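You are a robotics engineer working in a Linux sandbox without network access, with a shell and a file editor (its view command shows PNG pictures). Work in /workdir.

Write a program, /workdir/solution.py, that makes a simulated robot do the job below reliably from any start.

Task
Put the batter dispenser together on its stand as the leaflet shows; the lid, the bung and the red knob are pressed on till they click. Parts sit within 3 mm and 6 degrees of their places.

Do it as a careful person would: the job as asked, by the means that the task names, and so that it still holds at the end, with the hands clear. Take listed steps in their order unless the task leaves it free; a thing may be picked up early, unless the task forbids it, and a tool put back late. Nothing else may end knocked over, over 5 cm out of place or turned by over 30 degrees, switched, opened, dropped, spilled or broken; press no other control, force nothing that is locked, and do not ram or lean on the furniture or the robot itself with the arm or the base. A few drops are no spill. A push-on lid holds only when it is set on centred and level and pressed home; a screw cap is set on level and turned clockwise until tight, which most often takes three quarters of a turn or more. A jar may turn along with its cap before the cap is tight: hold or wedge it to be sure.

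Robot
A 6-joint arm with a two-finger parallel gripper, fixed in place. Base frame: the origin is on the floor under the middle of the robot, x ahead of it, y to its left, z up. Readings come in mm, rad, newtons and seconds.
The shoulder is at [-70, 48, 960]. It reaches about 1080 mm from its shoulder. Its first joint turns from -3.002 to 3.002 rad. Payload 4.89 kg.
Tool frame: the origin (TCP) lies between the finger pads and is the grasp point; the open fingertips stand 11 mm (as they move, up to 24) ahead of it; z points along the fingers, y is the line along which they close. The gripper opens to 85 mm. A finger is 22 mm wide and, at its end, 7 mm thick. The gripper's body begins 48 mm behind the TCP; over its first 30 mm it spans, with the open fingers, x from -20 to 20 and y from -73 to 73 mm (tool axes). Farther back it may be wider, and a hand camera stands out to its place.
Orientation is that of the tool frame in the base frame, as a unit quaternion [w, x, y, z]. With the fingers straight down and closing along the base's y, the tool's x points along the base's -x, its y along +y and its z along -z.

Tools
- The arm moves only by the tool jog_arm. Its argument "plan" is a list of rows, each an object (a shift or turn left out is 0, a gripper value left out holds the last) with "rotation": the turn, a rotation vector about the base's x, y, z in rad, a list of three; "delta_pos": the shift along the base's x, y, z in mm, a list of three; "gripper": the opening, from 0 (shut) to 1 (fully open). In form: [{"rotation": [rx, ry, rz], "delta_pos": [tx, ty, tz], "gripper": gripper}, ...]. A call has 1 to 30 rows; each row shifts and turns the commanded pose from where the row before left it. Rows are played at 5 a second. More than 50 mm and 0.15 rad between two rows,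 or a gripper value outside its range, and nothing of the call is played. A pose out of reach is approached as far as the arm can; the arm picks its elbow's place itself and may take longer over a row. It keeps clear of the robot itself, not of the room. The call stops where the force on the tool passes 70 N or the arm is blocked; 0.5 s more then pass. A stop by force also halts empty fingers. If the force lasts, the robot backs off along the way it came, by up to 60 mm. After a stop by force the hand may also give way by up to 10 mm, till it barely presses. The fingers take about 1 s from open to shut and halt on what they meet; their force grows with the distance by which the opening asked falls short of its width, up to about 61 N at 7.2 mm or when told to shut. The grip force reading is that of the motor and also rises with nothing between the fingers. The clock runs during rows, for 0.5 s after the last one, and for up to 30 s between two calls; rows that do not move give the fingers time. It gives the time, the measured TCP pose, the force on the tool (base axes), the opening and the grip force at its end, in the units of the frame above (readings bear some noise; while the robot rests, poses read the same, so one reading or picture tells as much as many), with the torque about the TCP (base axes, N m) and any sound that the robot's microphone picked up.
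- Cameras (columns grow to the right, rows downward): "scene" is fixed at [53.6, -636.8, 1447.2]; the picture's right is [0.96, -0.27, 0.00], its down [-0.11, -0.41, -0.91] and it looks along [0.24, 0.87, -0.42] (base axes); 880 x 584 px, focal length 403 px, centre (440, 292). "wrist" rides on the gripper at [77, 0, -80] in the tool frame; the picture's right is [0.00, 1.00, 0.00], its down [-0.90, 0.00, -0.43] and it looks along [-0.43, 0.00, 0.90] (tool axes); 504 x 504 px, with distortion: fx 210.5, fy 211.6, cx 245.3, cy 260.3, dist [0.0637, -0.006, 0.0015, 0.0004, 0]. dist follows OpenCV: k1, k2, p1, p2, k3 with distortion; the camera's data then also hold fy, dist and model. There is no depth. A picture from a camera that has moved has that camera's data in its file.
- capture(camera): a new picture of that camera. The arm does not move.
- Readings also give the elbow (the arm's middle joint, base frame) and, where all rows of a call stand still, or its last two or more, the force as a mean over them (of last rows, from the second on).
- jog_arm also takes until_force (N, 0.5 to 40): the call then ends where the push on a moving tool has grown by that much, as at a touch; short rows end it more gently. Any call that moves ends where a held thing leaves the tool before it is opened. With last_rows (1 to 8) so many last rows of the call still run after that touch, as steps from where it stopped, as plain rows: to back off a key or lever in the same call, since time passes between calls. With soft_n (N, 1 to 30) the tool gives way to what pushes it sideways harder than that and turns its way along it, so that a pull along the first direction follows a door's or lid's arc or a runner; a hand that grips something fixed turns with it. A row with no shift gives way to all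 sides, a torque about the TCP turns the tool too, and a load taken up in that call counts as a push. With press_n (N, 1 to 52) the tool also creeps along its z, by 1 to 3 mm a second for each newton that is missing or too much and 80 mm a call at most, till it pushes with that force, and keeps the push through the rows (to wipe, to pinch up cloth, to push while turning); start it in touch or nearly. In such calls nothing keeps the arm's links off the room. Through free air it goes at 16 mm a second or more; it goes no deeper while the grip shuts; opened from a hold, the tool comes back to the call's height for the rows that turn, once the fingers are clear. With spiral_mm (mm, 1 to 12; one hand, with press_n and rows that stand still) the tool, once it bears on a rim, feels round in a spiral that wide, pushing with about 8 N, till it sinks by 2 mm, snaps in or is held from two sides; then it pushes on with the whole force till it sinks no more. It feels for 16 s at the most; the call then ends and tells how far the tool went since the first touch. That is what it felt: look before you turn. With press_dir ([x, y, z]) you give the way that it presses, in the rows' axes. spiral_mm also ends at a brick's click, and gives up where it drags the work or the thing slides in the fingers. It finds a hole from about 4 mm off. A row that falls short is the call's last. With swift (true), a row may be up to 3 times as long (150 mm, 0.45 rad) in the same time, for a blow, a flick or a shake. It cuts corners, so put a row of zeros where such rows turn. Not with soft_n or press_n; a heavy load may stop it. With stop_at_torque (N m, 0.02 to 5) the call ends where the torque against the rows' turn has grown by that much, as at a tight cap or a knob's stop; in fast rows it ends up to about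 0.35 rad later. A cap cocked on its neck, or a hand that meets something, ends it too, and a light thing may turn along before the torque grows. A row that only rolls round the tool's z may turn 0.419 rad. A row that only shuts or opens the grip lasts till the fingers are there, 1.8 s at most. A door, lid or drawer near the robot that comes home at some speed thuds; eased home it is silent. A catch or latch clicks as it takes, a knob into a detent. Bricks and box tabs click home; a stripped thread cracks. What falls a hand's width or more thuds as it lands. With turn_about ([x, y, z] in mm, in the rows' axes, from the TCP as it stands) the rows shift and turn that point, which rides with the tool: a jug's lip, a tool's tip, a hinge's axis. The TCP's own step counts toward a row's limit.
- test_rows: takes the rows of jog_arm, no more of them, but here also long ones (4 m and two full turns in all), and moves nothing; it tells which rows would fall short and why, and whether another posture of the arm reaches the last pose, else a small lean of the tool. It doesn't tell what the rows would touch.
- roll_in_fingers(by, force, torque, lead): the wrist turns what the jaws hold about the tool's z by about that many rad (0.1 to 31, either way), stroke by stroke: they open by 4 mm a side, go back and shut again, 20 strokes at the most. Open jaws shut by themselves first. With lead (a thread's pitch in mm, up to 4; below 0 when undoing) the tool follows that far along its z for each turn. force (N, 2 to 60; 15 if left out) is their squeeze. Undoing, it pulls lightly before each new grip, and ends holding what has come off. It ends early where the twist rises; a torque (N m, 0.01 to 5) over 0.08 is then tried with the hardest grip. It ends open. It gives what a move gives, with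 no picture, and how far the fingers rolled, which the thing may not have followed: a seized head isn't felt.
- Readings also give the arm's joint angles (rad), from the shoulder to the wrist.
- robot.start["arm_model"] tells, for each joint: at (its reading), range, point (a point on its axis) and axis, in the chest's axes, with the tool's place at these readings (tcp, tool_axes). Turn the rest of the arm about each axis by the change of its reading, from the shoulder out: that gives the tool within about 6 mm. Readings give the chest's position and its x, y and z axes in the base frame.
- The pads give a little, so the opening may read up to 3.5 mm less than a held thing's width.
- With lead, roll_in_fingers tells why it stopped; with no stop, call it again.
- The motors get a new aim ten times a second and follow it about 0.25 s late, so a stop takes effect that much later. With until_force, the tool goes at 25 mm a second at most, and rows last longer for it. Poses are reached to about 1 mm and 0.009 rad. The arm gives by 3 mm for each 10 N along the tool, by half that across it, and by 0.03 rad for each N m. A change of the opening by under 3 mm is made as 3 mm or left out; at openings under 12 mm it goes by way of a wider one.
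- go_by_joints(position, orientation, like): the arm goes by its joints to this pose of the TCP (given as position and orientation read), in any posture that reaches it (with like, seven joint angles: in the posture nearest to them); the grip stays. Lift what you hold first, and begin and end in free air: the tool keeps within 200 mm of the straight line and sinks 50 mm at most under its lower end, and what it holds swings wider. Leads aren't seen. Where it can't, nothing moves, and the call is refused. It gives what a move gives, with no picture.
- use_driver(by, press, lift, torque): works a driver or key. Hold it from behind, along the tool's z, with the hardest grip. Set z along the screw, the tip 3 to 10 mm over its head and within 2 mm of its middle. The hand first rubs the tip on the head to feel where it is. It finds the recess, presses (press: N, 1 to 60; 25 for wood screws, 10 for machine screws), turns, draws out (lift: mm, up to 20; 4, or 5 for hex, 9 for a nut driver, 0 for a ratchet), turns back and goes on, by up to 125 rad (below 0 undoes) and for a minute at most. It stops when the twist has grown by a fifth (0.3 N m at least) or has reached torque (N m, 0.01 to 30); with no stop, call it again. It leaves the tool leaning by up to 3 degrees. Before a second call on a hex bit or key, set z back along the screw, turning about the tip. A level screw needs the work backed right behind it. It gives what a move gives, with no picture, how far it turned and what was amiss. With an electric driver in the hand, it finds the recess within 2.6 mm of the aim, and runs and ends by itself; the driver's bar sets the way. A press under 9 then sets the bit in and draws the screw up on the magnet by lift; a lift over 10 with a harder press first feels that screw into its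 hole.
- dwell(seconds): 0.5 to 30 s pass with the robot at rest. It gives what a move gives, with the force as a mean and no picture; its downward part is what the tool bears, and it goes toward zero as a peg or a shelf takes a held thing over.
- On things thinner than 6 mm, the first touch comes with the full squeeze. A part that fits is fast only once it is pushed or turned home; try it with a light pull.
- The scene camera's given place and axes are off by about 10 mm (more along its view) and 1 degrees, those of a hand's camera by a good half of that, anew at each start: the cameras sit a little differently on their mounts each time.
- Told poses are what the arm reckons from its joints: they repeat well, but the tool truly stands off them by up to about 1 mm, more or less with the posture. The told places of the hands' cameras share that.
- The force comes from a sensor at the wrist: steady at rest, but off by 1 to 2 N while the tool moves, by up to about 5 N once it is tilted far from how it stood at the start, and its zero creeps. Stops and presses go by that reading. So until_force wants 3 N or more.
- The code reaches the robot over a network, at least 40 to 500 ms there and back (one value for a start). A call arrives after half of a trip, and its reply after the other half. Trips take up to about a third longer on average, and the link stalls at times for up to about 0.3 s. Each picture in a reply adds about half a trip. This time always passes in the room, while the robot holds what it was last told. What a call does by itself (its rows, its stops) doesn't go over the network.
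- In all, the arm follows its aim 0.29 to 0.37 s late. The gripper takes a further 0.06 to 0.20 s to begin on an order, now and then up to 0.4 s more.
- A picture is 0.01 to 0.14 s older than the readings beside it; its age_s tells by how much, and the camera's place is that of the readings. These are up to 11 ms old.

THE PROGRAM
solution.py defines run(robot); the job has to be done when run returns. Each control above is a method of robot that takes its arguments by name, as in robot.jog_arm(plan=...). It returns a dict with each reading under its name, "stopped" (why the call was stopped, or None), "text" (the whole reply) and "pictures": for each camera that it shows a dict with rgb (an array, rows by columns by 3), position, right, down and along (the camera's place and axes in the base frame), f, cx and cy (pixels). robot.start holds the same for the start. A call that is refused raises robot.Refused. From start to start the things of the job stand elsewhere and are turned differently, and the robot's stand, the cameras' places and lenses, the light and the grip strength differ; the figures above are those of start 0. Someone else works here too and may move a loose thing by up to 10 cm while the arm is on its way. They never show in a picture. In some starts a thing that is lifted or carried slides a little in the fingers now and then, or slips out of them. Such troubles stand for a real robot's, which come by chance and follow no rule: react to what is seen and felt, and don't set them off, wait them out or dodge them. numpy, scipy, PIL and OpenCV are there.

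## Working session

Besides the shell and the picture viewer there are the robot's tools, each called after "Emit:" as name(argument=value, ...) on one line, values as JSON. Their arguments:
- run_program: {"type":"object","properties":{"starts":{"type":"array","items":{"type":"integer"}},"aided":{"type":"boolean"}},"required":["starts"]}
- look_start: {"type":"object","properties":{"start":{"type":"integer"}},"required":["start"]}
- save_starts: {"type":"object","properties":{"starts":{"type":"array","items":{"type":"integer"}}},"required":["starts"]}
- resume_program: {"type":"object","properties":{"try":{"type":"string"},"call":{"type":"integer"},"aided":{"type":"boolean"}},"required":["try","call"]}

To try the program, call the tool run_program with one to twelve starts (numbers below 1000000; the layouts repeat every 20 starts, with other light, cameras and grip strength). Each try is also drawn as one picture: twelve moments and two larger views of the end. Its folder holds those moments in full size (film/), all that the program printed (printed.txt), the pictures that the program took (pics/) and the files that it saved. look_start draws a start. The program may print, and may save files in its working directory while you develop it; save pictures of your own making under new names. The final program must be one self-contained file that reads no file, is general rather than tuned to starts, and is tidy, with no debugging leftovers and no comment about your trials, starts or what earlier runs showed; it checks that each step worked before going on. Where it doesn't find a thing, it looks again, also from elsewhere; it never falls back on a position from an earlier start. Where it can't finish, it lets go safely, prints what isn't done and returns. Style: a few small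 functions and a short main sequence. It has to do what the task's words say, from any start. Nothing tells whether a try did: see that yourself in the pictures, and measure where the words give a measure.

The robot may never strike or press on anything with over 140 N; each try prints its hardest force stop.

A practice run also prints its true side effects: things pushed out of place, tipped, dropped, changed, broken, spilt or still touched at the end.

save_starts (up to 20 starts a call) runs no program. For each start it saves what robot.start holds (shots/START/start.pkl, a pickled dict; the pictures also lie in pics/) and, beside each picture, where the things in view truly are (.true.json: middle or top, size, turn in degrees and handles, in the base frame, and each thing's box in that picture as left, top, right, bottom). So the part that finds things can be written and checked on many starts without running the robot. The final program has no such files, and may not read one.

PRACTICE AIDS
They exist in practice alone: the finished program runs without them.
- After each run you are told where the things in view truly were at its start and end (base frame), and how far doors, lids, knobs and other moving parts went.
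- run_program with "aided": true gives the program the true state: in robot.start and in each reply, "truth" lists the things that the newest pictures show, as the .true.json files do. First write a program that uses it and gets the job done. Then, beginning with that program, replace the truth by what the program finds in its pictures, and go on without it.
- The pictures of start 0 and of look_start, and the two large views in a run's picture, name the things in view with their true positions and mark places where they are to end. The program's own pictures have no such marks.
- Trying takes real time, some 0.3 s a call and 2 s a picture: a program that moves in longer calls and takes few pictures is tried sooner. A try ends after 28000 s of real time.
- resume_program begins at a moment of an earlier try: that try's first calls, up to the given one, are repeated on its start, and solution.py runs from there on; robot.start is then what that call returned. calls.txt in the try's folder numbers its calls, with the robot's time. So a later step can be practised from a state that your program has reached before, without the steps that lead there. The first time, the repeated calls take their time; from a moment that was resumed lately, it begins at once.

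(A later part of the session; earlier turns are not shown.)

```bash
cd /workdir; cat dev/src/1_shapes.py dev/src/2_vision.py
```

```text
"""Puts the batter dispenser together on its stand. Units: mm, degrees, newtons.

Every thing has a shape model. The models are fitted to the edges in the hand camera's pictures,
and the same models tell which grasps, views and ways are clear. Poses are 4 x 4 matrices, and a
"scene" is a dict from shape to pose.
"""
from dataclasses import dataclass
from functools import lru_cache
from itertools import cycle, product

import cv2
import numpy as np
from numpy.linalg import inv, norm
from scipy.optimize import minimize
from scipy.spatial.transform import Rotation

X, Y, Z = np.eye(3)
BENCH = 735.0                   # height of the bench top
BASE = np.array([60.0, 0, 0])   # a point on the arm's first axis


class Trouble(Exception):
    """A step did not work, and may be tried again."""


class Hopeless(Exception):
    """The job cannot be finished."""


# ---------------------------------------------------------------- poses

def unit(v):
    return v / (norm(v, axis=-1, keepdims=True) + 1e-12)


def pose(origin=(0, 0, 0), axes=np.eye(3)):
    T = np.eye(4)
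    T[:3, 3], T[:3, :3] = origin, axes
    return T


def turn(vector):
    return pose(axes=Rotation.from_rotvec(vector, degrees=True).as_matrix())


def turn_between(A, B):
    return Rotation.from_matrix(B[:3, :3] @ A[:3, :3].T).as_rotvec(degrees=True)


def apply(T, points):
    return points @ T[:3, :3].T + T[:3, 3]


def heading(degrees):
    return turn(Z * degrees)[:3, 0]


def bearing(v):
    return np.degrees(np.arctan2(v[1], v[0]))


def tilt(T):
    """How far a part's axis is from upright."""
    return np.degrees(np.arccos(np.clip(T[2, 2], -1, 1)))


def lean(tool):
    """How far the fingers are from pointing straight down."""
    return 180 - tilt(tool)


# ---------------------------------------------------------------- shapes

class Piece:
    """A profile of (radius, height) corners, swept round a point or round a rectangle."""

    def __init__(self, *profile, at=(0, 0), half=(0, 0)):
        self.profile, self.at, self.half = (np.array(v, float) for v in (profile, at, half))
        self.low, self.high = np.array([0, self.profile[:, 1].min() - 10]), self.profile.max(0) + 10
        inside = np.zeros(np.ceil((self.high - self.low)[::-1] * 4 + 1).astype(int), np.uint8)
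        cv2.fillPoly(inside, [np.rint((self.profile - self.low) * 4).astype(np.int32)], 1)
        outer, inner = (cv2.distanceTransform(m, cv2.DIST_L2, 0) for m in (1 - inside, inside))
        self.table = (outer - inner + inside) / 4

    def distance(self, points):
        across = np.maximum(np.abs(points[..., :2] - self.at) - self.half, 0)
        r, z = np.hypot(across[..., 0], across[..., 1]), points[..., 2]
        rc, zc = np.minimum(r, self.high[0]), np.clip(z, self.low[1], self.high[1])
        near = self.table[((zc - self.low[1]) * 4 + 0.5).astype(int), (rc * 4 + 0.5).astype(int)]
        return near + np.hypot(r - rc, z - zc)

    def ring(self, r, z, step):
        """Points round the piece at one place of the profile, and their outward directions."""
        rows = []
        for k, corner in enumerate(self.half * [(1, 1), (-1, 1), (-1, -1), (1, -1)]):
            out = heading(90 * k + 90)
            rows += [[*corner, 0, *heading(90 * (k + t))] for t in spaced(r * np.pi / 2, step)]
            if side := 2 * self.half[k % 2]:
                rows += [[*(np.r_[corner, 0] + np.cross(Z, out) * side * t), *out] for t in spaced(side, step)]
        core, out = np.hsplit(np.array(rows), 2)
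        return core + out * r + [*self.at, z], out


def spaced(length, step):
    count = max(1, round(length / step))
    return (np.arange(count) + 0.5) / count


def disc(r, z0, z1, **place):
    return Piece((0, z0), (r, z0), (r, z1), (0, z1), **place)


def tube(inner, r, z0, z1, **place):
    return Piece((inner, z0), (r, z0), (r, z1), (inner, z1), **place)


def block(x0, x1, y0, y1, z0, z1):
    return disc(1, z0, z1, at=((x0 + x1) / 2, (y0 + y1) / 2), half=(abs(x1 - x0) / 2 - 1, abs(y1 - y0) / 2 - 1))


class Shape:
    """Pieces joined to one rigid thing, with points on its skin, its creases and its round walls."""

    def __init__(self, name, pieces, step, colour=None, tilts=(0,), yaws=(0,), rolls=()):
        self.name, self.pieces, self.colour = name, pieces, colour
        self.postures = [turn(Z * yaw) @ turn(lying) for lying in [*np.outer(tilts, Y), *np.outer(rolls, X)]
                         for yaw in (yaws if lying.sum() % 180 or len(pieces) > 1 else (0,))]
        skin, creases, walls = [], [], [np.zeros((0, 5))]
        for piece in pieces:
            corners = piece.profile
            for before, a, b in zip(np.roll(corners, 1, 0), corners, np.roll(corners, -1, 0)):
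                u, v = unit(a - before), unit(b - a)
                along = a + np.outer(spaced(norm(b - a), step), b - a)
                if a[0] or b[0]:
                    skin += [piece.ring(r, z, 2 * step)[0] for r, z in [a, *along[1::2]]]
                if a[0] and u[0] * v[1] > u[1] * v[0]:
                    points, out = piece.ring(*a, step)
                    creases.append(np.c_[points, np.cross(Z, out), out * u[1] - Z * u[0], out * v[1] - Z * v[0]])
                if v[1] > 0.2 and not piece.half.any():
                    walls.append([[*piece.at, r, z, v[0] / v[1]] for r, z in along])
        self.skin, self.creases, self.walls = np.vstack(skin), np.vstack(creases), np.vstack(walls)
        self.middle, self.half = (self.skin.max(0) + self.skin.min(0)) / 2, np.ptp(self.skin, axis=0) / 2
        self.coloured = self.skin[::1 + len(self.skin) // 150]

    def distance(self, points):
        return np.min([piece.distance(points) for piece in self.pieces], 0)

    def edges(self, eye):
        """Points and directions of the edges that face an eye, all in the shape's own frame."""
        points, along, n1, n2 = np.hsplit(self.creases, 4)
        front1, front2 = (((eye - points) * n).sum(1) > 0 for n in (n1, n2))
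        keep = (front1 != front2) | (front1 & ((n1 * n2).sum(1) < 0.65))
        points, along = [points[keep]], [along[keep]]
        x, y, r, z, slope = self.walls.T
        cosine = (r + slope * (eye[2] - z)) / (np.hypot(eye[0] - x, eye[1] - y) + 1e-9)
        for side in (1, -1):
            a = np.arctan2(eye[1] - y, eye[0] - x) + side * np.arccos(np.clip(cosine, -1, 1))
            points.append(np.c_[x + r * np.cos(a), y + r * np.sin(a), z][abs(cosine) < 0.98])
            along.append(np.c_[slope * np.cos(a), slope * np.sin(a), np.ones_like(a)][abs(cosine) < 0.98])
        return np.vstack(points), unit(np.vstack(along))

    def hides(self, points, eye, margin):
        """Which points the shape hides from an eye, all in the shape's own frame."""
        way, hidden = unit(eye - points), np.zeros(len(points), bool)
        ends = (self.middle - points + np.array([[[-1]], [[1]]]) * (self.half + 8)) / (way + 1e-9)
        t, end = np.maximum(ends.min(0).max(1), 1), np.minimum(ends.max(0).min(1), norm(eye - points, axis=1) - 10)
        while (going := np.flatnonzero((t < end) & ~hidden)).size:
            ahead = t[going, None] + np.arange(16) * np.maximum(1, 0.05 * t[going, None])
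            room = self.distance(points[going, None] + way[going, None] * ahead[..., None])
            hidden[going] = ((room < 0.025 * ahead + margin) & (ahead < end[going, None])).any(1)
            t[going] = ahead[:, -1] + np.maximum(room[:, -1], 1)
        return hidden

    def centre(self, T):
        return apply(T, self.middle)

    def resting(self, posture, spot):
        """The pose in a given posture, with the middle over a spot and the lowest point at its height."""
        lowest = apply(posture, self.skin)[:, 2].min()
        return pose(spot - [*self.centre(posture)[:2], lowest], posture[:3, :3])


def distance(points, scene, limit):
    """How far each point is from the things of a scene; exact up to the limit."""
    nearest = np.full(points.shape[:-1], float(limit))
    for shape, T in scene.items():
        local = (points - T[:3, 3]) @ T[:3, :3]
        near = (np.abs(local - shape.middle) < shape.half + limit).all(-1)
        if near.any():
            nearest[near] = np.minimum(nearest[near], shape.distance(local[near]))
    return nearest


def without(scene, *shapes):
    return {shape: T for shape, T in scene.items() if shape not in shapes}


FINE, COARSE, FACING = range(0, 360, 8), range(0, 360, 20), range(-100, 10, 6)
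SLAB = disc(14, 0, 8, half=(86, 116))
STAND = Shape('stand', [disc(24.5, 0, 15, half=(50.5, 63.5)), tube(53.5, 61, 150, 160, at=(0, -12)),
                        disc(36, 14, 15.5, at=(0, -12)), disc(8, 15, 148, at=(0, 66)),
                        block(-11.5, 11.5, 47, 77, 148, 160)], 5, 'teal', yaws=FINE)
RACK = Shape('rack', [SLAB, tube(53.3, 61.2, 99.5, 108, at=(-5, 50)), tube(6.7, 13, 8, 34, at=(50, -75)),
                      *[disc(3, 8, 100, at=(-5, 50) + 56.5 * heading(a)[:2]) for a in (90, 210, 330)]],
             6, 'grey', yaws=FACING)
BOARD = Shape('board', [SLAB, disc(3.6, 8, 28, at=(-55, -80))], 6, 'grey', yaws=FACING)
LEAFLET = Shape('leaflet', [block(-298, 0, -212, 212, 0, 2)], 10, 'grey', (120,), range(0, 100, 5))
HOPPER = Shape('hopper', [Piece((6, 0), (8, 0), (8, 23), (52, 84), (52, 94), (57, 94), (57, 97), (52, 97),
                                (52, 129.5), (50.4, 129.5), (50.4, 85), (6, 24))], 4, 'grey', (0, 62, 99, 180), COARSE)
ROD = Shape('rod', [Piece((0, 0), (4.5, 0), (6.6, 3), (6.6, 29.5), (12.5, 30), (12.5, 33), (4, 38), (4, 81), (9, 81),
                          (9, 85), (4, 85), (4, 179), (2.5, 182), (0, 182))],
            2.5, 'red', (0, 12, 24, 36, 50, 65, 80, 93), FINE)
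VALVE = Z * 32   # the rod is red only here
ROD.coloured = ROD.skin[abs(ROD.skin[:, 2] - VALVE[2]) < 3]
SPRING = Shape('spring', [tube(6.5, 8, 0, 43)], 1.5, 'wire', (0, 90), range(0, 180, 10))
COIL = np.array([heading(137.5 * k) * 7 + Z * (1 + 41 * t) for k, t in enumerate(spaced(90, 1))])
LID = Shape('lid', [Piece((8, 7), (47, 7), (47, 0), (50, 0), (50, 7), (54.8, 7), (54.8, 10.5), (13.5, 10.5),
                          (13.5, 33), (4.3, 33), (4.3, 14)), tube(10, 13.4, 10, 13.4, at=(34, 0))],
            2.5, 'teal', (0, 151, 180), COARSE)
BUNG = Shape('bung', [Piece((0, 0), (8.4, 0), (9.7, 7), (13.5, 7), (13.5, 10), (8, 10), (8, 24), (0, 24))],
             1.5, 'white', (0, 54, 111, 180), COARSE)
BAR = Shape('bar', [disc(10, 0, 14, half=(32, 0)), tube(5.5, 5.6, 0, 14)], 2, 'dark', (0, 14), range(0, 360, 10), (30, 90))
KNOB = Shape('knob', [Piece((4.3, 0), (8.8, 0), (12.5, 6.3), (14.1, 12.6), (12.8, 20.7), (7, 26.8), (0, 26.8),
                            (0, 13), (4.3, 13))], 1.5, 'red', (0, 60, 78, 99, 118, 137, 180), COARSE)


@lru_cache(maxsize=None)
def hand(gap):
    """The gripper at an opening, in the tool's frame."""
    y, tip = gap / 2, fingertip(gap)
    pieces = [disc(37.5, -242, -95), block(-20, 20, -64 - y / 4.5, 64 + y / 4.5, -92, -58),
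              disc(20, -95, -48, half=(0, 10))]
    for s in (1, -1):
        pieces += [block(-11, 11, s * y, s * (y + 7), tip - 37.5, tip),
                   block(-7.5, 7.5, s * (y + 7), s * (y + 13), tip - 32, tip - 6),
                   block(-14, 14, s * (y + 7), s * (y + 21), tip - 42, tip - 32),
                   block(-20, 20, s * (y + 5), s * (y + 31), -58, tip - 42)]
    return Shape('hand', pieces, 2.5)


def fingertip(gap):
    """How far the fingertips stand ahead of the TCP."""
    return np.sqrt(57.15 ** 2 - (gap / 2 - 5.2) ** 2) - 32.85


# ---------------------------------------------------------------- seeing

def blur(image, sigma):
    return cv2.GaussianBlur(image, (0, 0), sigma)


def ramp(value, zero, one):
    return np.clip((value - zero) / (one - zero), 0, 1).astype(np.float32)


def sample(image, pixels):
    return cv2.remap(image, pixels.astype(np.float32), None, cv2.INTER_LINEAR)


def excess(image):
    """By how much small patches stand above their surroundings."""
    return image - cv2.morphologyEx(blur(image, 1), cv2.MORPH_OPEN, cv2.getStructuringElement(cv2.MORPH_ELLIPSE, (41, 41)))


def colour_maps(image):
    """How well each pixel fits each colour. The dark grey fingers serve as the white balance."""
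    lower = image[2 * len(image) // 3:].reshape(-1, 3)
    fingers = lower[lower.sum(1) <= np.percentile(lower.sum(1), 40)].mean(0) + 8
    image = np.clip(image * (fingers.mean() / fingers) ** 0.7, 0, 255).astype(np.float32)
    r, g, b = np.log(blur(image, 0.8) + 8).transpose(2, 0, 1)
    bright = ramp(excess(b), 0.08, 0.25) * ramp(g, 4.95, 5.2)
    creamy = ramp(excess(r - b), 0.03, 0.08) * ramp(g, 4.5, 4.8)
    fine = blur(np.abs(image - cv2.medianBlur(np.rint(image).astype(np.uint8), 7)).mean(2), 0.7)
    wood, teal, red = ramp(r - b, 0.22, 0.36), ramp(g - r, 0.18, 0.4), ramp(r - 2 * g + b, 0.15, 0.45)
    grey = (1 - wood) * (1 - teal)
    return {'wood': wood * (1 - red), 'red': red, 'teal': teal, 'grey': grey, 'dark': grey * ramp(r, 4.7, 4.4),
            'white': grey * np.maximum(bright, creamy),
            'fine': ramp(cv2.morphologyEx(fine, cv2.MORPH_CLOSE, np.ones((5, 5))) - np.median(fine), 2, 7)}


class View:
    """A picture of the hand camera, with the pose and the opening of the hand."""

    def __init__(self, picture, tool, gap, mount):
        axes = Rotation.from_matrix(np.c_[picture['right'], picture['down'], picture['along']]).as_matrix()
        self.lens, self.tool, self.hand = picture, tool, {hand(round(gap)): tool}
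        self.told = pose(picture['position'], axes)
        self.camera, self.fields = self.told @ mount, {}
        self.image = blur(picture['rgb'].astype(np.float32), 0.6)
        self.image *= 150 / np.percentile(self.image[:280].mean(2), 80)
        self.colours = colour_maps(self.image)

    def project(self, points):
        q = (points - self.camera[:3, 3]) @ self.camera[:3, :3]
        x, y = (np.clip(q[..., i] / np.maximum(q[..., 2], 1), -1.6, 1.6) for i in (0, 1))
        lens, r2 = self.lens, x * x + y * y
        k1, k2, p1, p2 = lens['dist'][:4]
        k = 1 + r2 * (k1 + k2 * r2) + 2 * p1 * y + 2 * p2 * x
        return np.stack([(x * k + p2 * r2) * lens['f'] + lens['cx'], (y * k + p1 * r2) * lens['fy'] + lens['cy']], -1)

    def framed(self, pixels):
        return ((pixels > 4) & (pixels < np.array(self.image.shape[1::-1]) - 5)).all(-1)

    def sees(self, points, scene, margin=-0.5):
        """Which points lie in the picture with nothing in front of them."""
        seen, eye = self.framed(self.project(points)), self.camera[:3, 3]
        for shape, T in [*scene.items(), *self.hand.items()]:
            seen[seen] = ~shape.hides(apply(inv(T), points[seen]), apply(inv(T), eye), margin)
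        return seen

    def outline(self, shape, T, scene):
        """The visible edge points of a shape, their pixels and their normals in the picture."""
        points, along = shape.edges(apply(inv(T), self.camera[:3, 3]))
        points, along = apply(T, points), along @ T[:3, :3].T
        seen = self.sees(points, {**scene, shape: T})
        pixels = self.project(points[seen])
        normals = unit(self.project(points[seen] + 0.1 * along[seen]) - pixels)[:, ::-1] * [1, -1]
        return points[seen], pixels, normals

    def mark_wire(self, scene):
        """Notes where the picture shows fine detail that is not the edge of a known thing."""
        if 'wire' not in self.colours:
            free, scene = np.ones(self.image.shape[:2], np.float32), without(scene, SPRING)
            for shape, T in scene.items():
                for pixel in self.outline(shape, T, scene)[1]:
                    cv2.circle(free, np.rint(pixel).astype(int), 3, 0, -1)
            self.colours['wire'] = blur(self.colours['fine'] * free, 1.5) / (blur(free, 1.5) + 0.1)

    def field(self, sigma):
        """Edge directions as doubled-angle vectors, blurred so that a nearby guess still scores."""
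        if sigma not in self.fields:
            dy, dx = np.gradient(self.image, axis=(0, 1))
            double = np.dstack([(dx * dx - dy * dy).mean(2), (2 * dx * dy).mean(2)])
            self.fields[sigma] = blur(double / (norm(double, axis=2, keepdims=True) + 25), sigma) * sigma
        return self.fields[sigma]

    def edges_near(self, pixels, normals, window):
        """For each pixel: how far along its normal the likeliest edge lies, and how clear it is."""
        steps = np.arange(-window - 1, window + 1.1, 0.25)
        line = pixels[:, None] + normals[:, None] * steps[:, None]
        profile = sum(sample(self.image, line + k * normals[:, None, ::-1] * [1, -1]) for k in (-1, 0, 1)) / 3
        change = (profile[:, 4:] - profile[:, :-4]).reshape(len(pixels), len(steps) - 4, -1)
        slope = cv2.GaussianBlur(np.sqrt((change ** 2).mean(2)), (5, 1), 1)
        peak = (slope[:, 1:-1] >= slope[:, 2:]) & (slope[:, 1:-1] > slope[:, :-2])
        clear, steps = peak * ramp(slope[:, 1:-1], 2, 9), steps[3:-3]
        best = (clear * np.exp(-(steps / window) ** 2)).argmax(1)
        return steps[best], clear[np.arange(len(best)), best]


def nudged(T, pivot, x):
    """A pose shifted by x[:3] and turned by x[3:] in the frame of a pivot."""
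    return pivot @ pose(x[:3]) @ turn(x[3:]) @ inv(pivot) @ T


def wire_cover(T, views, scene):
    """A function that tells how well copies of the spring's points, near a pose, cover a patch of wire."""
    patches = []
    for view in views:
        view.mark_wire(scene)
        wire, size = view.colours['wire'], 14 * view.lens['f'] / norm(SPRING.centre(T) - view.camera[:3, 3])
        patches.append((view, wire - blur(wire, size), view.sees(apply(T, COIL), without(scene, SPRING))))
    count = sum(seen.sum() for *_, seen in patches) + 0.3 * len(COIL)
    return lambda copies: sum(sample(patch, view.project(copies)) @ seen for view, patch, seen in patches) * 1.6 / count


def fit_spring(T, views, scene, slack):
    """From afar the spring has no clear edges: it is moved about until it best covers a patch of wire."""
    cover, pivot = wire_cover(T, views, scene), pose(SPRING.centre(T))
    best = minimize(lambda x: 0.004 * x @ x - cover(apply(nudged(T, pivot, x * slack), COIL)[None])[0], np.zeros(6),
                    method='Nelder-Mead', options={'initial_simplex': np.eye(7, 6) / 2, 'xatol': 0.03, 'fatol': 0.001})
    return nudged(T, pivot, best.x * slack), -best.fun


def fit_edges(shape, T, views, scene, slack, windows, axes=np.eye(3)):
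    """Draws a pose onto the edges in the views. Gives the pose and the share of its edges that were met.

    slack tells how far the pose is expected to be off along and about the axes. With twelve values
    the last six are for the camera's mount, and the views' cameras are corrected too.
    """
    slack, scene = np.array(slack, float), without(scene, shape)
    x, start, pivot, met = np.zeros(len(slack)), T, pose(shape.centre(T), axes), np.zeros(0)
    cameras, probes = [view.camera for view in views], [nudged(np.eye(4), np.eye(4), e / 100) for e in np.eye(6)]
    for window in windows:
        rows = []
        for view in views:
            points, pixels, normals = view.outline(shape, T, scene)
            if len(points):
                moves = [pivot @ p @ inv(pivot) for p in probes] + [view.camera @ inv(p) @ inv(view.camera) for p in probes]
                slopes = [((view.project(apply(m, points)) - pixels) * normals).sum(1) * 100 for m in moves[:len(x)]]
                rows.append(np.c_[np.transpose(slopes), np.transpose(view.edges_near(pixels, normals, window))])
        if not rows:
            return T, 0.0
        slopes, off, clear = np.vstack(rows)[:, :-2], *np.vstack(rows)[:, -2:].T
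        step = np.zeros_like(x)
        for _ in range(4):
            weighted = slopes.T * clear / (1 + ((off - slopes @ step) / (0.35 * window)) ** 2)
            step = np.linalg.solve(weighted @ slopes + np.diag(slack ** -2), weighted @ off - x / slack ** 2)
        x, met = x + step, clear * np.exp(-(off - slopes @ step) ** 2)
        T = nudged(start, pivot, x[:6])
        if len(x) > 6:
            for view, camera in zip(views, cameras):
                view.camera = nudged(camera, camera, x[6:])
    return T, met.sum() / (len(met) + 10)


def fit(shape, T, views, scene, slack, windows=(4, 2.5, 1.5, 1.2)):
    """Fits a thing to some views. Gives its pose and a merit from 0 to 1."""
    return fit_spring(T, views, scene, slack) if shape is SPRING else fit_edges(shape, T, views, scene, slack, windows)


def scan(shape, T, views, offsets, step):
    """The best of a pose's shifted copies by how its edges line up, with a score."""
    score, count = np.zeros(len(offsets)), 20
    for view in views:
        points, _, normals = view.outline(shape, T, {})
        if len(points):
            some = slice(None, None, 1 + len(points) // 90)
            sigma = max(1, round(0.6 * step * view.lens['f'] / norm(shape.centre(T) - view.camera[:3, 3])))
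            nx, ny = normals[some].T
            field = sample(view.field(sigma), view.project(points[some] + offsets[:, None]))
            score += (field * np.c_[nx * nx - ny * ny, 2 * nx * ny]).sum(2).mean(1) * len(points)
            count += len(points)
    return score.max() / count, pose(offsets[score.argmax()]) @ T


def scan_spring(starts, views, scene, offsets):
    """For each of some poses of the spring, the shifted copy that best covers wire, with a score."""
    cover = wire_cover(starts[0], views, scene)
    scores = [cover(apply(T, COIL) + offsets[:, None]) for T in starts]
    return [(score.max(), pose(offsets[score.argmax()]) @ T) for score, T in zip(scores, starts)]


PLACES = np.stack(np.meshgrid(np.arange(-40, 1120, 4.0), np.arange(-40, 1120, 4.0), [BENCH]), -1)[:, :, 0]


def plan_view(colour, views, scene, places, area):
    """A map of a colour over an area of some places, as the views agree on it."""
    maps = np.array([sample(view.colours[colour], view.project(places)) for view in views])
    hit = area & (maps.max(0) > 0.3)
    seen = np.array([view.sees(places[hit], scene, 2) for view in views])
    cover = np.zeros(hit.shape, np.float32)
    cover[hit] = (maps[:, hit] * seen).sum(0) / (seen.sum(0) + 0.7)
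    return cover
```

```bash
cd /workdir; cat dev/src/3_search.py dev/src/4_arm.py
```

```text
FIXED = (STAND, RACK, BOARD, LEAFLET)
SURE = 0.58
LEVEL, LOOSE, LYING = (20, 20, 0.5, 0.1, 0.1, 8), (10, 10, 10, 6, 6, 20), (4, 4, 1, 1, 1, 8)
WITH_MOUNT = (20, 20, 1.5, 0.1, 0.1, 8, 8, 8, 8, 0.7, 0.7, 0.7)
TIGHT, IN_HAND = (1, 1, 0.3, 0.5, 0.5, 0.5), (0.6, 0.3, 1.2, 0.5, 1, 1)
# The size of each thing's patch of colour, and its height above the surface that it rests on.
CUES = {STAND: (65, 15), RACK: (70, 7), BOARD: (70, 7), LEAFLET: (70, 110), HOPPER: (30, 55), ROD: (7, 20),
        SPRING: (7, 11), LID: (22, 8), BUNG: (7, 11), BAR: (9, 10), KNOB: (8, 12)}


def floor(spots, scene):
    """How far above the bench a thing rests at each of some spots on it."""
    fixed = {shape: T for shape, T in scene.items() if shape in FIXED}
    return np.max([height * (distance(spots + Z * (height - 4), fixed, 1) < 0) for height in (8, 15)], 0)


def likely_spots(shape, views, scene, area, level):
    """Where the views agree on a patch of a shape's colour and size that no known thing accounts for."""
    size, height = CUES[shape]
    ground = PLACES + Z * np.maximum(level, floor(PLACES, scene) * (shape not in FIXED))[..., None]
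    hollow = [('dark', 110, 3)] if shape is HOPPER else []
    for colour, height, count in hollow + [(shape.colour, height, 12 if hollow else 5)]:
        cover = blur(plan_view(colour, views, scene, ground + Z * height, area), size / 4)
        (yy, xy), (_, xx) = (np.gradient(d) for d in np.gradient(cover))
        patches = 0.03 * cover - (size / 4) ** 2 * (xx + yy + 0.7 * np.hypot(xx - yy, 2 * xy))
        for _ in range(count):
            best = np.unravel_index(patches.argmax(), patches.shape)
            if patches[best] > 0.02:
                yield PLACES[best] + Z * level, ground[best] + Z * height
            patches[near(PLACES[best], 2 * size + 8)] = 0


def near(point, radius):
    return norm(PLACES[..., :2] - point[:2], axis=-1) < radius


def best_of(results):
    """The best of some pairs of a pose and its merit."""
    return max(results, key=lambda result: result[1])


def share_seen(shape, T, views, scene):
    """How much of a shape lies in the best of some views with nothing else in front of it."""
    return max(view.sees(apply(T, shape.skin[::15]), without(scene, shape)).mean() for view in views)


def refit(shape, T, views, scene, windows=(4, 2.5, 1.5, 1.2)):
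    """Fits a shape and rates the result by its edges and its colour."""
    T, met = fit(shape, T, views, scene, LEVEL if shape in FIXED else LYING if shape is SPRING else LOOSE, windows)
    points = apply(T, shape.coloured)
    shares = [sample(view.colours[shape.colour], view.project(points)[None])[0][view.sees(points, {**scene, shape: T})]
              for view in views]
    share = np.concatenate(shares + [[0]]).mean()
    return T, met * min(1, 0.4 + 2 * share)


def orient_knob(T, views, scene):
    """The knob's outline hardly tells its ends apart: every posture is tried, and its hole has to show dark."""
    def merit(result):
        rings = apply(result[0], np.array([[heading(45 * k) * r for k in range(8)] for r in (1.2, 7)]))
        reds = [np.median(sample(view.image, view.project(rings))[..., 0], 1) for view in views]
        facing = [ramp(result[0][:3, 2] @ unit(rings[0, 0] - view.camera[:3, 3]), 0.15, 0.5) for view in views]
        return result[1] + 0.2 * sum(f * (0.8 - min(1, hole / (face + 1))) for f, (hole, face) in zip(facing, reds))

    starts = [pose(KNOB.centre(T)) @ posture @ pose(-KNOB.middle) for posture in KNOB.postures]
    return max((refit(KNOB, start, views, scene) for start in starts[::2] + starts[-1:]), key=merit)[0]


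def align_leaflet(T, views, scene):
    """The leaflet's long lower edge fits at many places: it is slid along that until its sides fit too."""
    starts = [T @ pose(Y * shift) for shift in range(-160, 161, 16)]
    return best_of(refit(LEAFLET, start, views, scene, (8, 4, 2.5, 1.5)) for start in starts)[0]


def search(shape, views, scene, area, level=0):
    """Tries a shape in all its postures at the likeliest spots on a level. Gives the best pose and its merit."""
    size, step = CUES[shape][0], float(np.clip(norm(shape.half) / 13, 2.5, 9))
    grid = step * np.arange(-round(1.5 * size / step), round(1.5 * size / step) + 1)
    offsets = np.array(list(product(grid, grid, (0,) if shape in (*FIXED, SPRING) else (0, 7, 14))))
    scene, found = without(scene, shape), [(None, 0.0)]
    for view in views if shape is SPRING else ():
        view.mark_wire(scene)
    for spot, patch in likely_spots(shape, views, scene, area, level):
        around = patch + np.r_[np.eye(3), -np.eye(3)] * size
        best = sorted(views, key=lambda v: norm(v.camera[:3, 3] - spot) / (0.1 + v.sees(around, scene).mean()))[:4]
        starts = [shape.resting(posture, spot) for posture in shape.postures]
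        if shape is ROD:
            starts = [pose((spot - apply(T, VALVE)) * [1, 1, 0]) @ T for T in starts]
        if shape is SPRING:
            guesses = scan_spring(starts, best, scene, offsets + floor(spot + offsets, scene)[:, None] * Z)
        else:
            guesses = [scan(shape, T, best, offsets, step) for T in starts]
        for _, T in sorted(guesses, key=lambda guess: -guess[0])[:4]:
            found.append(refit(shape, T, best, scene, (2 * step ** 0.8, 4, 2.5, 1.5, 1.2)))
        if max(merit for _, merit in found) > SURE:
            break
    return best_of(found)


# ---------------------------------------------------------------- the arm

CAMERA = Shape('camera', [block(64, 101, -20, 20, -118, -78), block(30, 70, -18, 18, -128, -100),
                          block(-57, -30, -16, 16, -122, -80)], 4)
TABLE = Shape('bench', [block(-900, 900, -900, 900, -40, 0)], 200)
NEIGHBOURS = Shape('neighbours', [block(500, 900, -250, 600, 0, 270), block(-900, -500, -250, 600, 0, 270)], 200)
DOWN, GIVE = turn(Y * 180), 0.015
HOME = pose(BASE) @ turn(Z * 50) @ pose([520, 0, 1100]) @ DOWN


def posture_for(tool, give=0):
    """The joint angles (rad) for a tool pose and points along the wrist and forearm; None if out of reach.

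    Poses are chosen well inside the arm's range. With give, the ways between them may come nearer to its ends.
    """
    x, _, z = tool[:3, :3].T
    wrist = tool[:3, 3] - 242 * z
    w = wrist - BASE - 960 * Z
    q1 = np.arctan2(w[1], w[0]) - np.arcsin(134 / max(np.hypot(w[0], w[1]), 134))
    out = np.array([np.cos(q1), np.sin(q1), 0])
    side = np.cross(Z, out)
    link = unit(np.cross(z, side))
    ahead, up = (w - 100 * link) @ out, (w - 100 * link)[2]
    cosine = (ahead ** 2 + up ** 2 - 425 ** 2 - 392 ** 2) / (2 * 425 * 392)
    q6 = np.arctan2(x @ np.cross(link, z), -x @ link)
    if not -0.8 - give < cosine < 0.97 + give or abs(q6) > 2.9 + 8 * give or abs(z @ side) > 0.92 + give:
        return None
    q3 = np.arccos(cosine)
    q2 = np.arctan2(ahead, up) - np.arctan2(392 * np.sin(q3), 425 + 392 * cosine)
    end, forearm = wrist - 100 * link - 134 * side, out * np.sin(q2 + q3) + Z * np.cos(q2 + q3)
    links = [wrist, wrist - 50 * link, *np.linspace(wrist - 100 * link, end, 3), *(end - np.outer((60, 120, 180), forearm))]
    return np.array([q1, np.arctan2(-link[2], link @ out), np.arccos(z @ side), q6]), np.array(links)


def leg(start, end, mm=22, degrees=4):
    """Poses along a straight move. The wrist's joints turn evenly, so that none passes its stop."""
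    a, b = posture_for(start, GIVE), posture_for(end, GIVE)
    if a and b and abs(a[0] - b[0]).max() > 0.5:
        count = int(max(np.degrees(abs(a[0] - b[0])).sum() / degrees, norm(end[:3, 3] - start[:3, 3]) / mm)) + 1
        turns = [turn(Z * q1) @ turn(Y * q4) @ turn(X * (90 - q5)) @ turn(-Z * q6) @ DOWN
                 for q1, q4, q5, q6 in np.degrees(np.linspace(a[0], b[0], count + 1))]
    else:
        count = int(max(norm(turn_between(start, end)) / degrees, norm(end[:3, 3] - start[:3, 3]) / mm)) + 1
        turns = [turn(t * turn_between(start, end)) @ start for t in np.linspace(0, 1, count + 1)]
    return [pose(p, R[:3, :3]) for p, R in zip(np.linspace(start[:3, 3], end[:3, 3], count + 1), turns)]


@lru_cache(maxsize=None)
def hull(gap):
    """Points on the hand and camera, each with the room it needs: little at the fingertips, more behind."""
    skin = hand(gap).skin
    points = np.vstack([skin[skin[:, 2] > -15], skin[skin[:, 2] <= -15][::3], CAMERA.skin[::2]])
    return points, 0.7 + np.clip(0.06 * (fingertip(gap) - 5 - points[:, 2]), 0, 8)


def room(tool, gap, scene, load=np.zeros((0, 3)), give=0):
    """The least spare room of hand, arm and load at a tool pose, up to 12; negative if there is none."""
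    if not (posture := posture_for(tool, give)):
        return -99
    points, needs = hull(round(gap))
    spare = distance(apply(tool, np.vstack([points, load])), scene, 22) - np.r_[needs, np.full(len(load), -1.5)]
    return min(12, spare.min(), distance(posture[1], scene, 75).min() - 62)


def clear(tools, *hand_and_scene, margin=0):
    return all(room(tool, *hand_and_scene) >= margin for tool in tools)


def raised(tool, height):
    """A pose lifted to a height, and drawn towards the robot if the reach asks for that."""
    tool = pose(Z * max(0, height - tool[2, 3])) @ tool
    shifted = (pose(unit(BASE - tool[:3, 3] * [1, 1, 0]) * back) @ tool for back in range(0, 200, 10))
    return next((T for T in shifted if posture_for(T)), tool)


def route(start, end, gaps, scene, load):
    """Corner poses of the lowest clear way from start to end: up and across at one opening, down at another."""
    webs = [np.linspace(-Y, Y, 20) * gap / 2 + Z * fingertip(gap) for gap in gaps]
    before, after = ((gap, scene, np.vstack([load, web]), GIVE) for gap, web in zip(gaps, webs))
    for wanted, height in product((10, 3, 0, -1.5), range(800, 1201, 40)):
        first, last = min(wanted, room(start, *before) - 1.5), min(wanted, room(end, *after) - 1.5)
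        up, over = raised(start, height), raised(end, height)
        across = leg(up, over) + leg(pose(Z * -20) @ up, pose(Z * -20) @ over)[1:]
        if (clear(across, *before, margin=max(0, min(first, last))) and clear(leg(start, up), *before, margin=first)
                and clear(leg(over, end), *after, margin=max(-1.5, last))):
            return up, over, end
    raise Trouble('no clear way')


class Arm:
    """The robot's controls, with its latest readings."""

    def __init__(self, robot):
        self.robot, self.mount, self.clicks = robot, np.eye(4), 0
        self.note(robot.start)
        picture = robot.start['pictures']['wrist']
        self.eye = inv(self.tool) @ View(picture, self.tool, self.gap, self.mount).told

    def note(self, reading):
        w, x, y, z = reading['orientation']
        self.tool = pose(reading['position'], Rotation.from_quat([x, y, z, w]).as_matrix())
        self.gap, self.force = reading['finger_gap'], np.array(reading['wrist_force'])
        self.stopped, self.roll = reading.get('stopped'), reading['joint angles'][-1]
        self.clicks += any(sound in str(reading.get('heard')) for sound in ('snap', 'click'))

    def follow(self, poses, **options):
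        """Goes through some poses, a row for each. Tells whether it got there without a stop."""
        rows = [{'delta_pos': (b - a)[:3, 3].tolist(), 'rotation': np.radians(turn_between(a, b)).tolist()}
                for a, b in zip([self.tool, *poses], [*poses, poses[-1]])]
        for first in range(0, len(rows), 30):
            self.note(self.robot.jog_arm(plan=rows[first:first + 30], **options))
            if self.stopped:
                return False
        return True

    def move(self, goal, mm=35, **options):
        return self.follow(leg(self.tool, goal, mm, 8)[1:], **options)

    def is_at(self, goal, mm, degrees):
        return norm((goal - self.tool)[:3, 3]) < mm and norm(turn_between(self.tool, goal)) < degrees

    def set_gap(self, gap):
        self.note(self.robot.jog_arm(plan=[{'gripper': gap / 85}, {'delta_pos': [0, 0, 0]}]))

    def press(self):
        """Presses down harder and harder until something clicks, and eases off again. Tells whether it clicked."""
        clicks = self.clicks
        for _ in range(9):
            if self.clicks > clicks or self.force[2] > 50 or not self.move(pose(Z * -5) @ self.tool, 2):
                break
        for _ in range(4):
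            if self.force[2] > 4:
                self.move(pose(Z * 0.4 * (self.force[2] - 2)) @ self.tool, 4)
        return self.clicks > clicks

    def look(self):
        return View(self.robot.capture(camera='wrist')['pictures']['wrist'], self.tool, self.gap, self.mount)


# ---------------------------------------------------------------- planning

def viewpoints(target, size, eye, scene, bounds, count):
    """Tool poses from which the camera sees a spot well from different sides."""
    chosen, around = [], target + size * np.array([Z, X, -X, Y, -Y]) * 0.4
    for side in np.linspace(0, 360, count, endpoint=False) + bearing(BASE - target) + 180 / count * (1 - count % 2):
        options = product((45, 62, 76, 30), (0, 50, 110), (0, 20, -20, 40, -40))
        for rise, further, aside in sorted(options, key=lambda o: abs(o[0] - 47) + o[1] / 3 + abs(o[2]) / 2):
            sight = pose(target) @ turn(Z * (side + aside)) @ turn(Y * (90 - rise)) @ pose(Z * (140 + size + further))
            tool = sight @ turn(Y * 188) @ turn(Z * -90) @ inv(eye)
            hidden = [shape.hides(apply(inv(T), around), apply(inv(T), sight[:3, 3]), -0.5) for shape, T in scene.items()]
            if np.any(hidden, 0).sum() < 2 and clear(leg(tool, raised(tool, 1000)), 85, {**scene, **bounds}, margin=10):
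                chosen.append(tool)
                break
    return sorted(chosen, key=lambda tool: posture_for(tool)[0][3])


LEANS = (0, 8, -8, 16, -16, 24, -24, 30, -30, 36, -36, 41, -41, 45, -45, 50, -50, 56, -56)
FLIPS = {SPRING: pose(Z * 43) @ turn(Y * 180), BAR: pose(Z * 14) @ turn(X * 180)}
SPINS = {LID: (0,), BAR: (0, 180)}
# The places where a part is gripped: (point between the pads, width there, how far the fingertips pass it).
HOLDS = {HOPPER: [((0, 51, 121), 3, 10), ((0, -51, 121), 3, 10), ((0, 0, 10), 16, 8)],
         ROD: [((0, 0, z), 8, 11) for z in (171, 140, 120, 100, 60)],
         SPRING: [((0, 0, 38), 16, 7), ((0, 0, 30), 16, 5)], LID: [((0, 0, 23), 27, 10)],
         BUNG: [((0, 0, 18), 16, 6), ((0, 0, 21), 16, 4), ((0, 0, 8.5), 27, 5)],
         BAR: [((x, 0, 8), 20, 6) for x in (0, 14, -14, 26, -26)], KNOB: [((0, 0, 13), 28, 6)]}
# How far over its seat a part is brought, and the most that the tool may lean there.
ENTRIES = {HOPPER: (50, 57), ROD: (60, 57), SPRING: (108, 27), LID: (68, 27), BUNG: (22, 27), BAR: (36, 42),
           KNOB: (24, 18)}
# The postures in which a toppled part may be set down on its way to standing upright.
STEPS = {HOPPER: np.outer((99,), Y), SPRING: np.outer((0, 8), Y), LID: np.outer((0,), Y), BUNG: np.outer((0, 15, 54, 111), Y),
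         BAR: np.outer((0, 48, -48), X), KNOB: np.outer((0, 15, 78, 99), Y)}


@dataclass
class Grasp:
    cost: float
    tool: np.ndarray        # the tool's pose when the fingers shut
    part: np.ndarray        # the part's pose at that moment
    width: float
    opening: float = 0
    hover: np.ndarray = None

    @property
    def held(self):
        return inv(self.tool) @ self.part


def like_poses(shape, T):
    """Poses that cannot be told from a part's pose, each tilted about its own y axis if the part is round."""
    poses = [P for P in (T, T @ FLIPS[shape]) if tilt(P) < 100] if shape in FLIPS else [T]
    if shape in SPINS:
        return poses
    return [pose(P[:3, 3]) @ turn(Z * bearing(P[:3, 2])) @ turn(Y * tilt(P)) @ turn(Z * spin)
            for P in poses for spin in range(0, 360, 30 if tilt(P) > 160 else 360)]


def between_pads(shape, T, tip, reach):
    """From where to where along the closing line a part lies between pads whose tips are at a pose."""
    x, y, z = apply(inv(tip) @ T, shape.skin).T
    y = y[(abs(x) < 11) & (abs(y) < reach) & (z < 0)]
    return (y.min(), y.max()) if y.size else (0, 0)


def grasps(shape, T):
    """Ways to take a part by its holds, with the tool leaning about the line along which the fingers close."""
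    for part in like_poses(shape, T):
        sides = range(0, 360, 15) if tilt(part) < 25 or shape is HOPPER else (0, 15, 165, 180, 195, 345)
        for (rank, (point, width, depth)), side, degrees in product(enumerate(HOLDS[shape]), (0, 180) if shape is BAR else sides, LEANS):
            hold = part @ turn(Z * side) @ pose(point)
            centred = hold @ turn(Y * (np.degrees(np.arctan2(hold[2, 0], hold[2, 2])) + degrees)) @ DOWN
            filler_hidden = abs(side - 180) / 3 if shape is LID else 0
            for aside, deep in ((0, depth), (0, 3.5), (3.5, 4), (6.5, 3.5))[:4 if abs(degrees) > 20 else 2]:
                tip = centred @ pose([aside * np.sign(centred[2, 0]), 0, deep])
                if shape is not BUNG or abs(np.ptp(between_pads(shape, part, tip, 20)) - width) < 1.5:
                    cost = lean(tip) ** 2 / 25 + 6 * rank + 3 * (aside + depth - deep) + filler_hidden
                    yield Grasp(cost, tip @ pose(Z * -fingertip(width)), part, width)


def squared(T, tool, pivot):
    """The bar's pose once the pads have turned it into line with them."""
    across = max([*T.T[1:3, :3], *-T.T[1:3, :3]], key=lambda face: face @ tool[:3, 1])
    return nudged(T, pivot, np.r_[0, 0, 0, Rotation.align_vectors(tool[:3, 1], across)[0].as_rotvec(degrees=True)])


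def rough_grasps(shape, T):
    """Ways to take a small part that are good enough to bring it into the open."""
    spots = {BAR: np.outer((0, 14, -14, 26, -26), X), SPRING: np.outer((0, 14, -14), Z)}.get(shape, np.zeros((1, 3)))
    sides = [side for side in range(0, 360, 15) if shape is not BAR or abs(heading(side)[1]) < 0.6]
    upright = turn(Z * bearing(T[:3, 0 if shape is BAR else 2]))
    for spot, side, pitch, roll in product(spots, sides, (*LEANS, 63, -63, 70, -70), (0, 12, -12, 22, -22)):
        pivot = pose(apply(T, shape.middle + spot))
        centred = pivot @ upright @ turn(Z * side) @ turn(Y * pitch) @ turn(X * roll) @ DOWN
        whole = np.ptp(between_pads(shape, T, centred @ pose(Z * 8), 60))
        end_on = shape is SPRING and not spot.any() and abs(centred[:3, 1] @ T[:3, 2]) > 0.97
        if (whole < 33 or end_on) and posture_for(centred):
            part = squared(T, centred, pivot) if shape is BAR else T
            for aside, deep in product((0, 7, -7), (4, 1.5)):
                low, high = between_pads(shape, T, centred @ pose([aside, 0, deep]), 60)
                if high - low > whole - 1.5 and (swing := norm(turn_between(T, part))) < 33:
                    cost = pitch ** 2 / 25 + 2 * abs(roll) + 3 * swing + 4 * whole + 5 * (abs(aside) - deep) + norm(spot)
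                    yield Grasp(cost, centred @ pose([aside, (low + high) / 2, deep - fingertip(whole)]), part, whole)


def approach(grasp, shape, scene):
    """Finds an opening and a hover pose from which the hand can come in, shut and lift; else bars the grasp."""
    others, load = without(scene, shape), apply(grasp.held, shape.skin[::3])
    ways = (45 * Z, -45 * grasp.tool[:3, 2], -110 * grasp.tool[:3, 2])
    for spare, way in product((14, 9, 5), ways) if room(grasp.tool, grasp.width, others) >= 0 else ():
        opening, hover = grasp.width + spare, pose(way) @ grasp.tool
        if room(grasp.tool, opening, scene) >= 0:
            path = leg(grasp.tool, hover, 8)[1:] + leg(hover, raised(hover, 1000))[1:]
            if clear(path, opening, scene) and clear(path, grasp.width, others, load):
                grasp.opening, grasp.hover, grasp.cost = opening, hover, grasp.cost + 6 * (14 - spare)
                return
    grasp.cost = np.inf


def best_move(shape, options, goals, rise, most, scene):
    """The cheapest grasp that also lets a part down at one of some like goals: (grasp, tool pose there)."""
    best, others = (np.inf, None), without(scene, shape)
    options = [(grasp, goals[0] @ inv(grasp.held)) for grasp in options]
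    options = [(grasp, lean(tool) ** 2 / 25) for grasp, tool in options
               if lean(tool) < most and apply(tool, hull(round(grasp.width + 14))[0])[:, 2].min() > scene[BOARD][2, 3] + 8.7]
    for grasp, extra in sorted(options, key=lambda entry: entry[0].cost + entry[1]):
        if grasp.cost + extra < best[0] and not grasp.opening:
            approach(grasp, shape, scene)
        if grasp.cost + extra < best[0]:
            tools = [tool for goal in goals if posture_for(tool := goal @ inv(grasp.held))]
            for tool in sorted(tools, key=lambda tool: abs(posture_for(tool)[0][3])):
                if room(tool, grasp.width, others) >= 0 and clear(leg(tool, pose(Z * rise) @ tool), grasp.width + 14, others):
                    best = grasp.cost + extra, (grasp, tool)
                    break
    return best[1]


def free_spots(scene, count=3):
    """The spots on the boards that have most room round them."""
    grid = np.array(list(product(range(-70, 71, 10), range(-100, 101, 10), [8.5])), float)
    spots = np.vstack([apply(scene[board], grid) for board in (BOARD, RACK)])
    space = space_round(spots, scene)
    for _ in range(count):
        yield (spot := spots[space.argmax()])
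        space[norm(spots - spot, axis=1) < 50] = -np.inf


def plan(shape, seat, scene, ahead=True):
    """Gives a grasp, the tool's pose at the far end and whether that is the part's seat; None if there is no way.

    A part that cannot go straight to its seat is turned further upright or brought into the open,
    to a place from which the job can go on.
    """
    T, others = like_poses(shape, scene[shape])[0], without(scene, shape)
    proper, seats = list(grasps(shape, T)), [seat @ turn(Z * spin) for spin in SPINS.get(shape, range(0, 360, 15))]
    if (tilt(T) < 25 or shape in (HOPPER, ROD)) and (move := best_move(shape, proper, seats, *ENTRIES[shape], scene)):
        return *move, True
    steps, same = [turn(step) for step in STEPS.get(shape, ()) if 20 < tilt(T) - norm(step) < 93], pose(axes=settled(shape, T)[:3, :3])
    if shape is BAR and tilt(T) > 50:
        proper = [grasp for grasp in rough_grasps(shape, T) if grasp.width < 16.5]
    for options, posture in [(proper, step) for step in steps] + ahead * [(proper, same), (None, same)]:
        options = list(rough_grasps(shape, T)) if options is None else options
        goals = [shape.resting(turn(Z * yaw) @ posture, spot) for spot in free_spots(others) for yaw in range(0, 360, 30)]
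        goals = [goal for goal in goals if distance(apply(goal, shape.skin) + Z * 9, others, 9).min() > 8]
        while goals and (move := best_move(shape, options, goals, 45, 75, scene)):
            after = move[1] @ move[0].held
            if not ahead or plan(shape, seat, {**scene, shape: settled(shape, after)}, False):
                return *move, False
            goals = [goal for goal in goals if norm(turn_between(goal, after)) > 1]


def space_round(spots, scene):
    """How far some spots are from what stands up near them, the more so from tall things, and from the end of reach."""
    standing = np.vstack([apply(T, shape.skin) for shape, T in without(scene, TABLE, NEIGHBOURS).items()])
    standing = standing[standing[:, 2] > scene[BOARD][2, 3] + 12][::4]
    space = norm((spots[:, None] - standing)[..., :2], axis=2) - 0.4 * np.minimum(standing[:, 2] - BENCH, 150)
    return np.minimum(space.min(1), 850 - norm((spots - BASE)[:, :2], axis=1))


def strokes(shape, scene):
    """Directions in which a part can slide over what it lies on, each with how far; the best come first."""
    skin, centre, others = apply(scene[shape], shape.skin), shape.centre(scene[shape]), without(scene, shape)
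    tight, found = min(0, distance(skin + Z * 3, others, 5).min()) - 1, []
    for way in map(heading, range(0, 360, 15)):
        free = [distance(skin + Z * 3 + way * run, others, 5).min() > tight for run in range(5, 71, 5)]
        run = 5 * np.argmin(free + [False])
        found += [(way, length) for length in {run, run // 2} if length >= 20]
    gains = space_round(np.array([centre, *(centre + way * length for way, length in found)]), others)
    return [found[k] for k in np.argsort(-gains[1:]) if gains[k + 1] > gains[0] + 5]


def shove(shape, scene):
    """Tool poses by which the shut fingers push a part that cannot be gripped into the open; None if they cannot."""
    T, others = scene[shape], without(scene, shape)
    fingers, centre = hand(0).skin[hand(0).skin[:, 2] > 0], shape.centre(T)
    leans = sorted(product((0, 15, -15, 30, -30, 45, -45, 58, -58, 70, -70), (0, 15, -15, 30, -30)), key=norm)
    for (way, length), (pitch, roll), yaw in product(strokes(shape, scene), leans, range(0, 360, 20)):
        posture = turn(Z * yaw) @ turn(Y * pitch) @ turn(X * roll) @ DOWN @ pose(Z * -fingertip(0))
        through = pose(centre - Z * (2 + apply(posture, fingers)[:, 2].min())) @ posture
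        if room(pose(way * (length - 25)) @ through, 0, others) < 0:
            continue
        start = next(tool for back in range(10, 200, 4) if room(tool := pose(way * -back) @ through, 0, {shape: T}) > 2
                     or not posture_for(tool))
        end = pose(way * (length + 4)) @ start
        for out in (45 * Z, -110 * start[:3, 2]):
            hover, away = pose(out) @ start, pose(out) @ end
            if (clear(leg(start, end, 8) + leg(end, away, 8) + leg(away, raised(away, 1000)), 0, others)
                    and clear(leg(start, hover, 8) + leg(hover, raised(hover, 1000)), 0, scene)):
                return hover, start, end, away


def settled(shape, T):
    """The pose in which a part comes to rest when it is let go: upright unless it is tilted far."""
    spot = np.r_[shape.centre(T)[:2], apply(T, shape.skin)[:, 2].min()]
    return shape.resting(turn(Z * bearing(T[:3, 0])), spot) if tilt(T) < 50 else T
```

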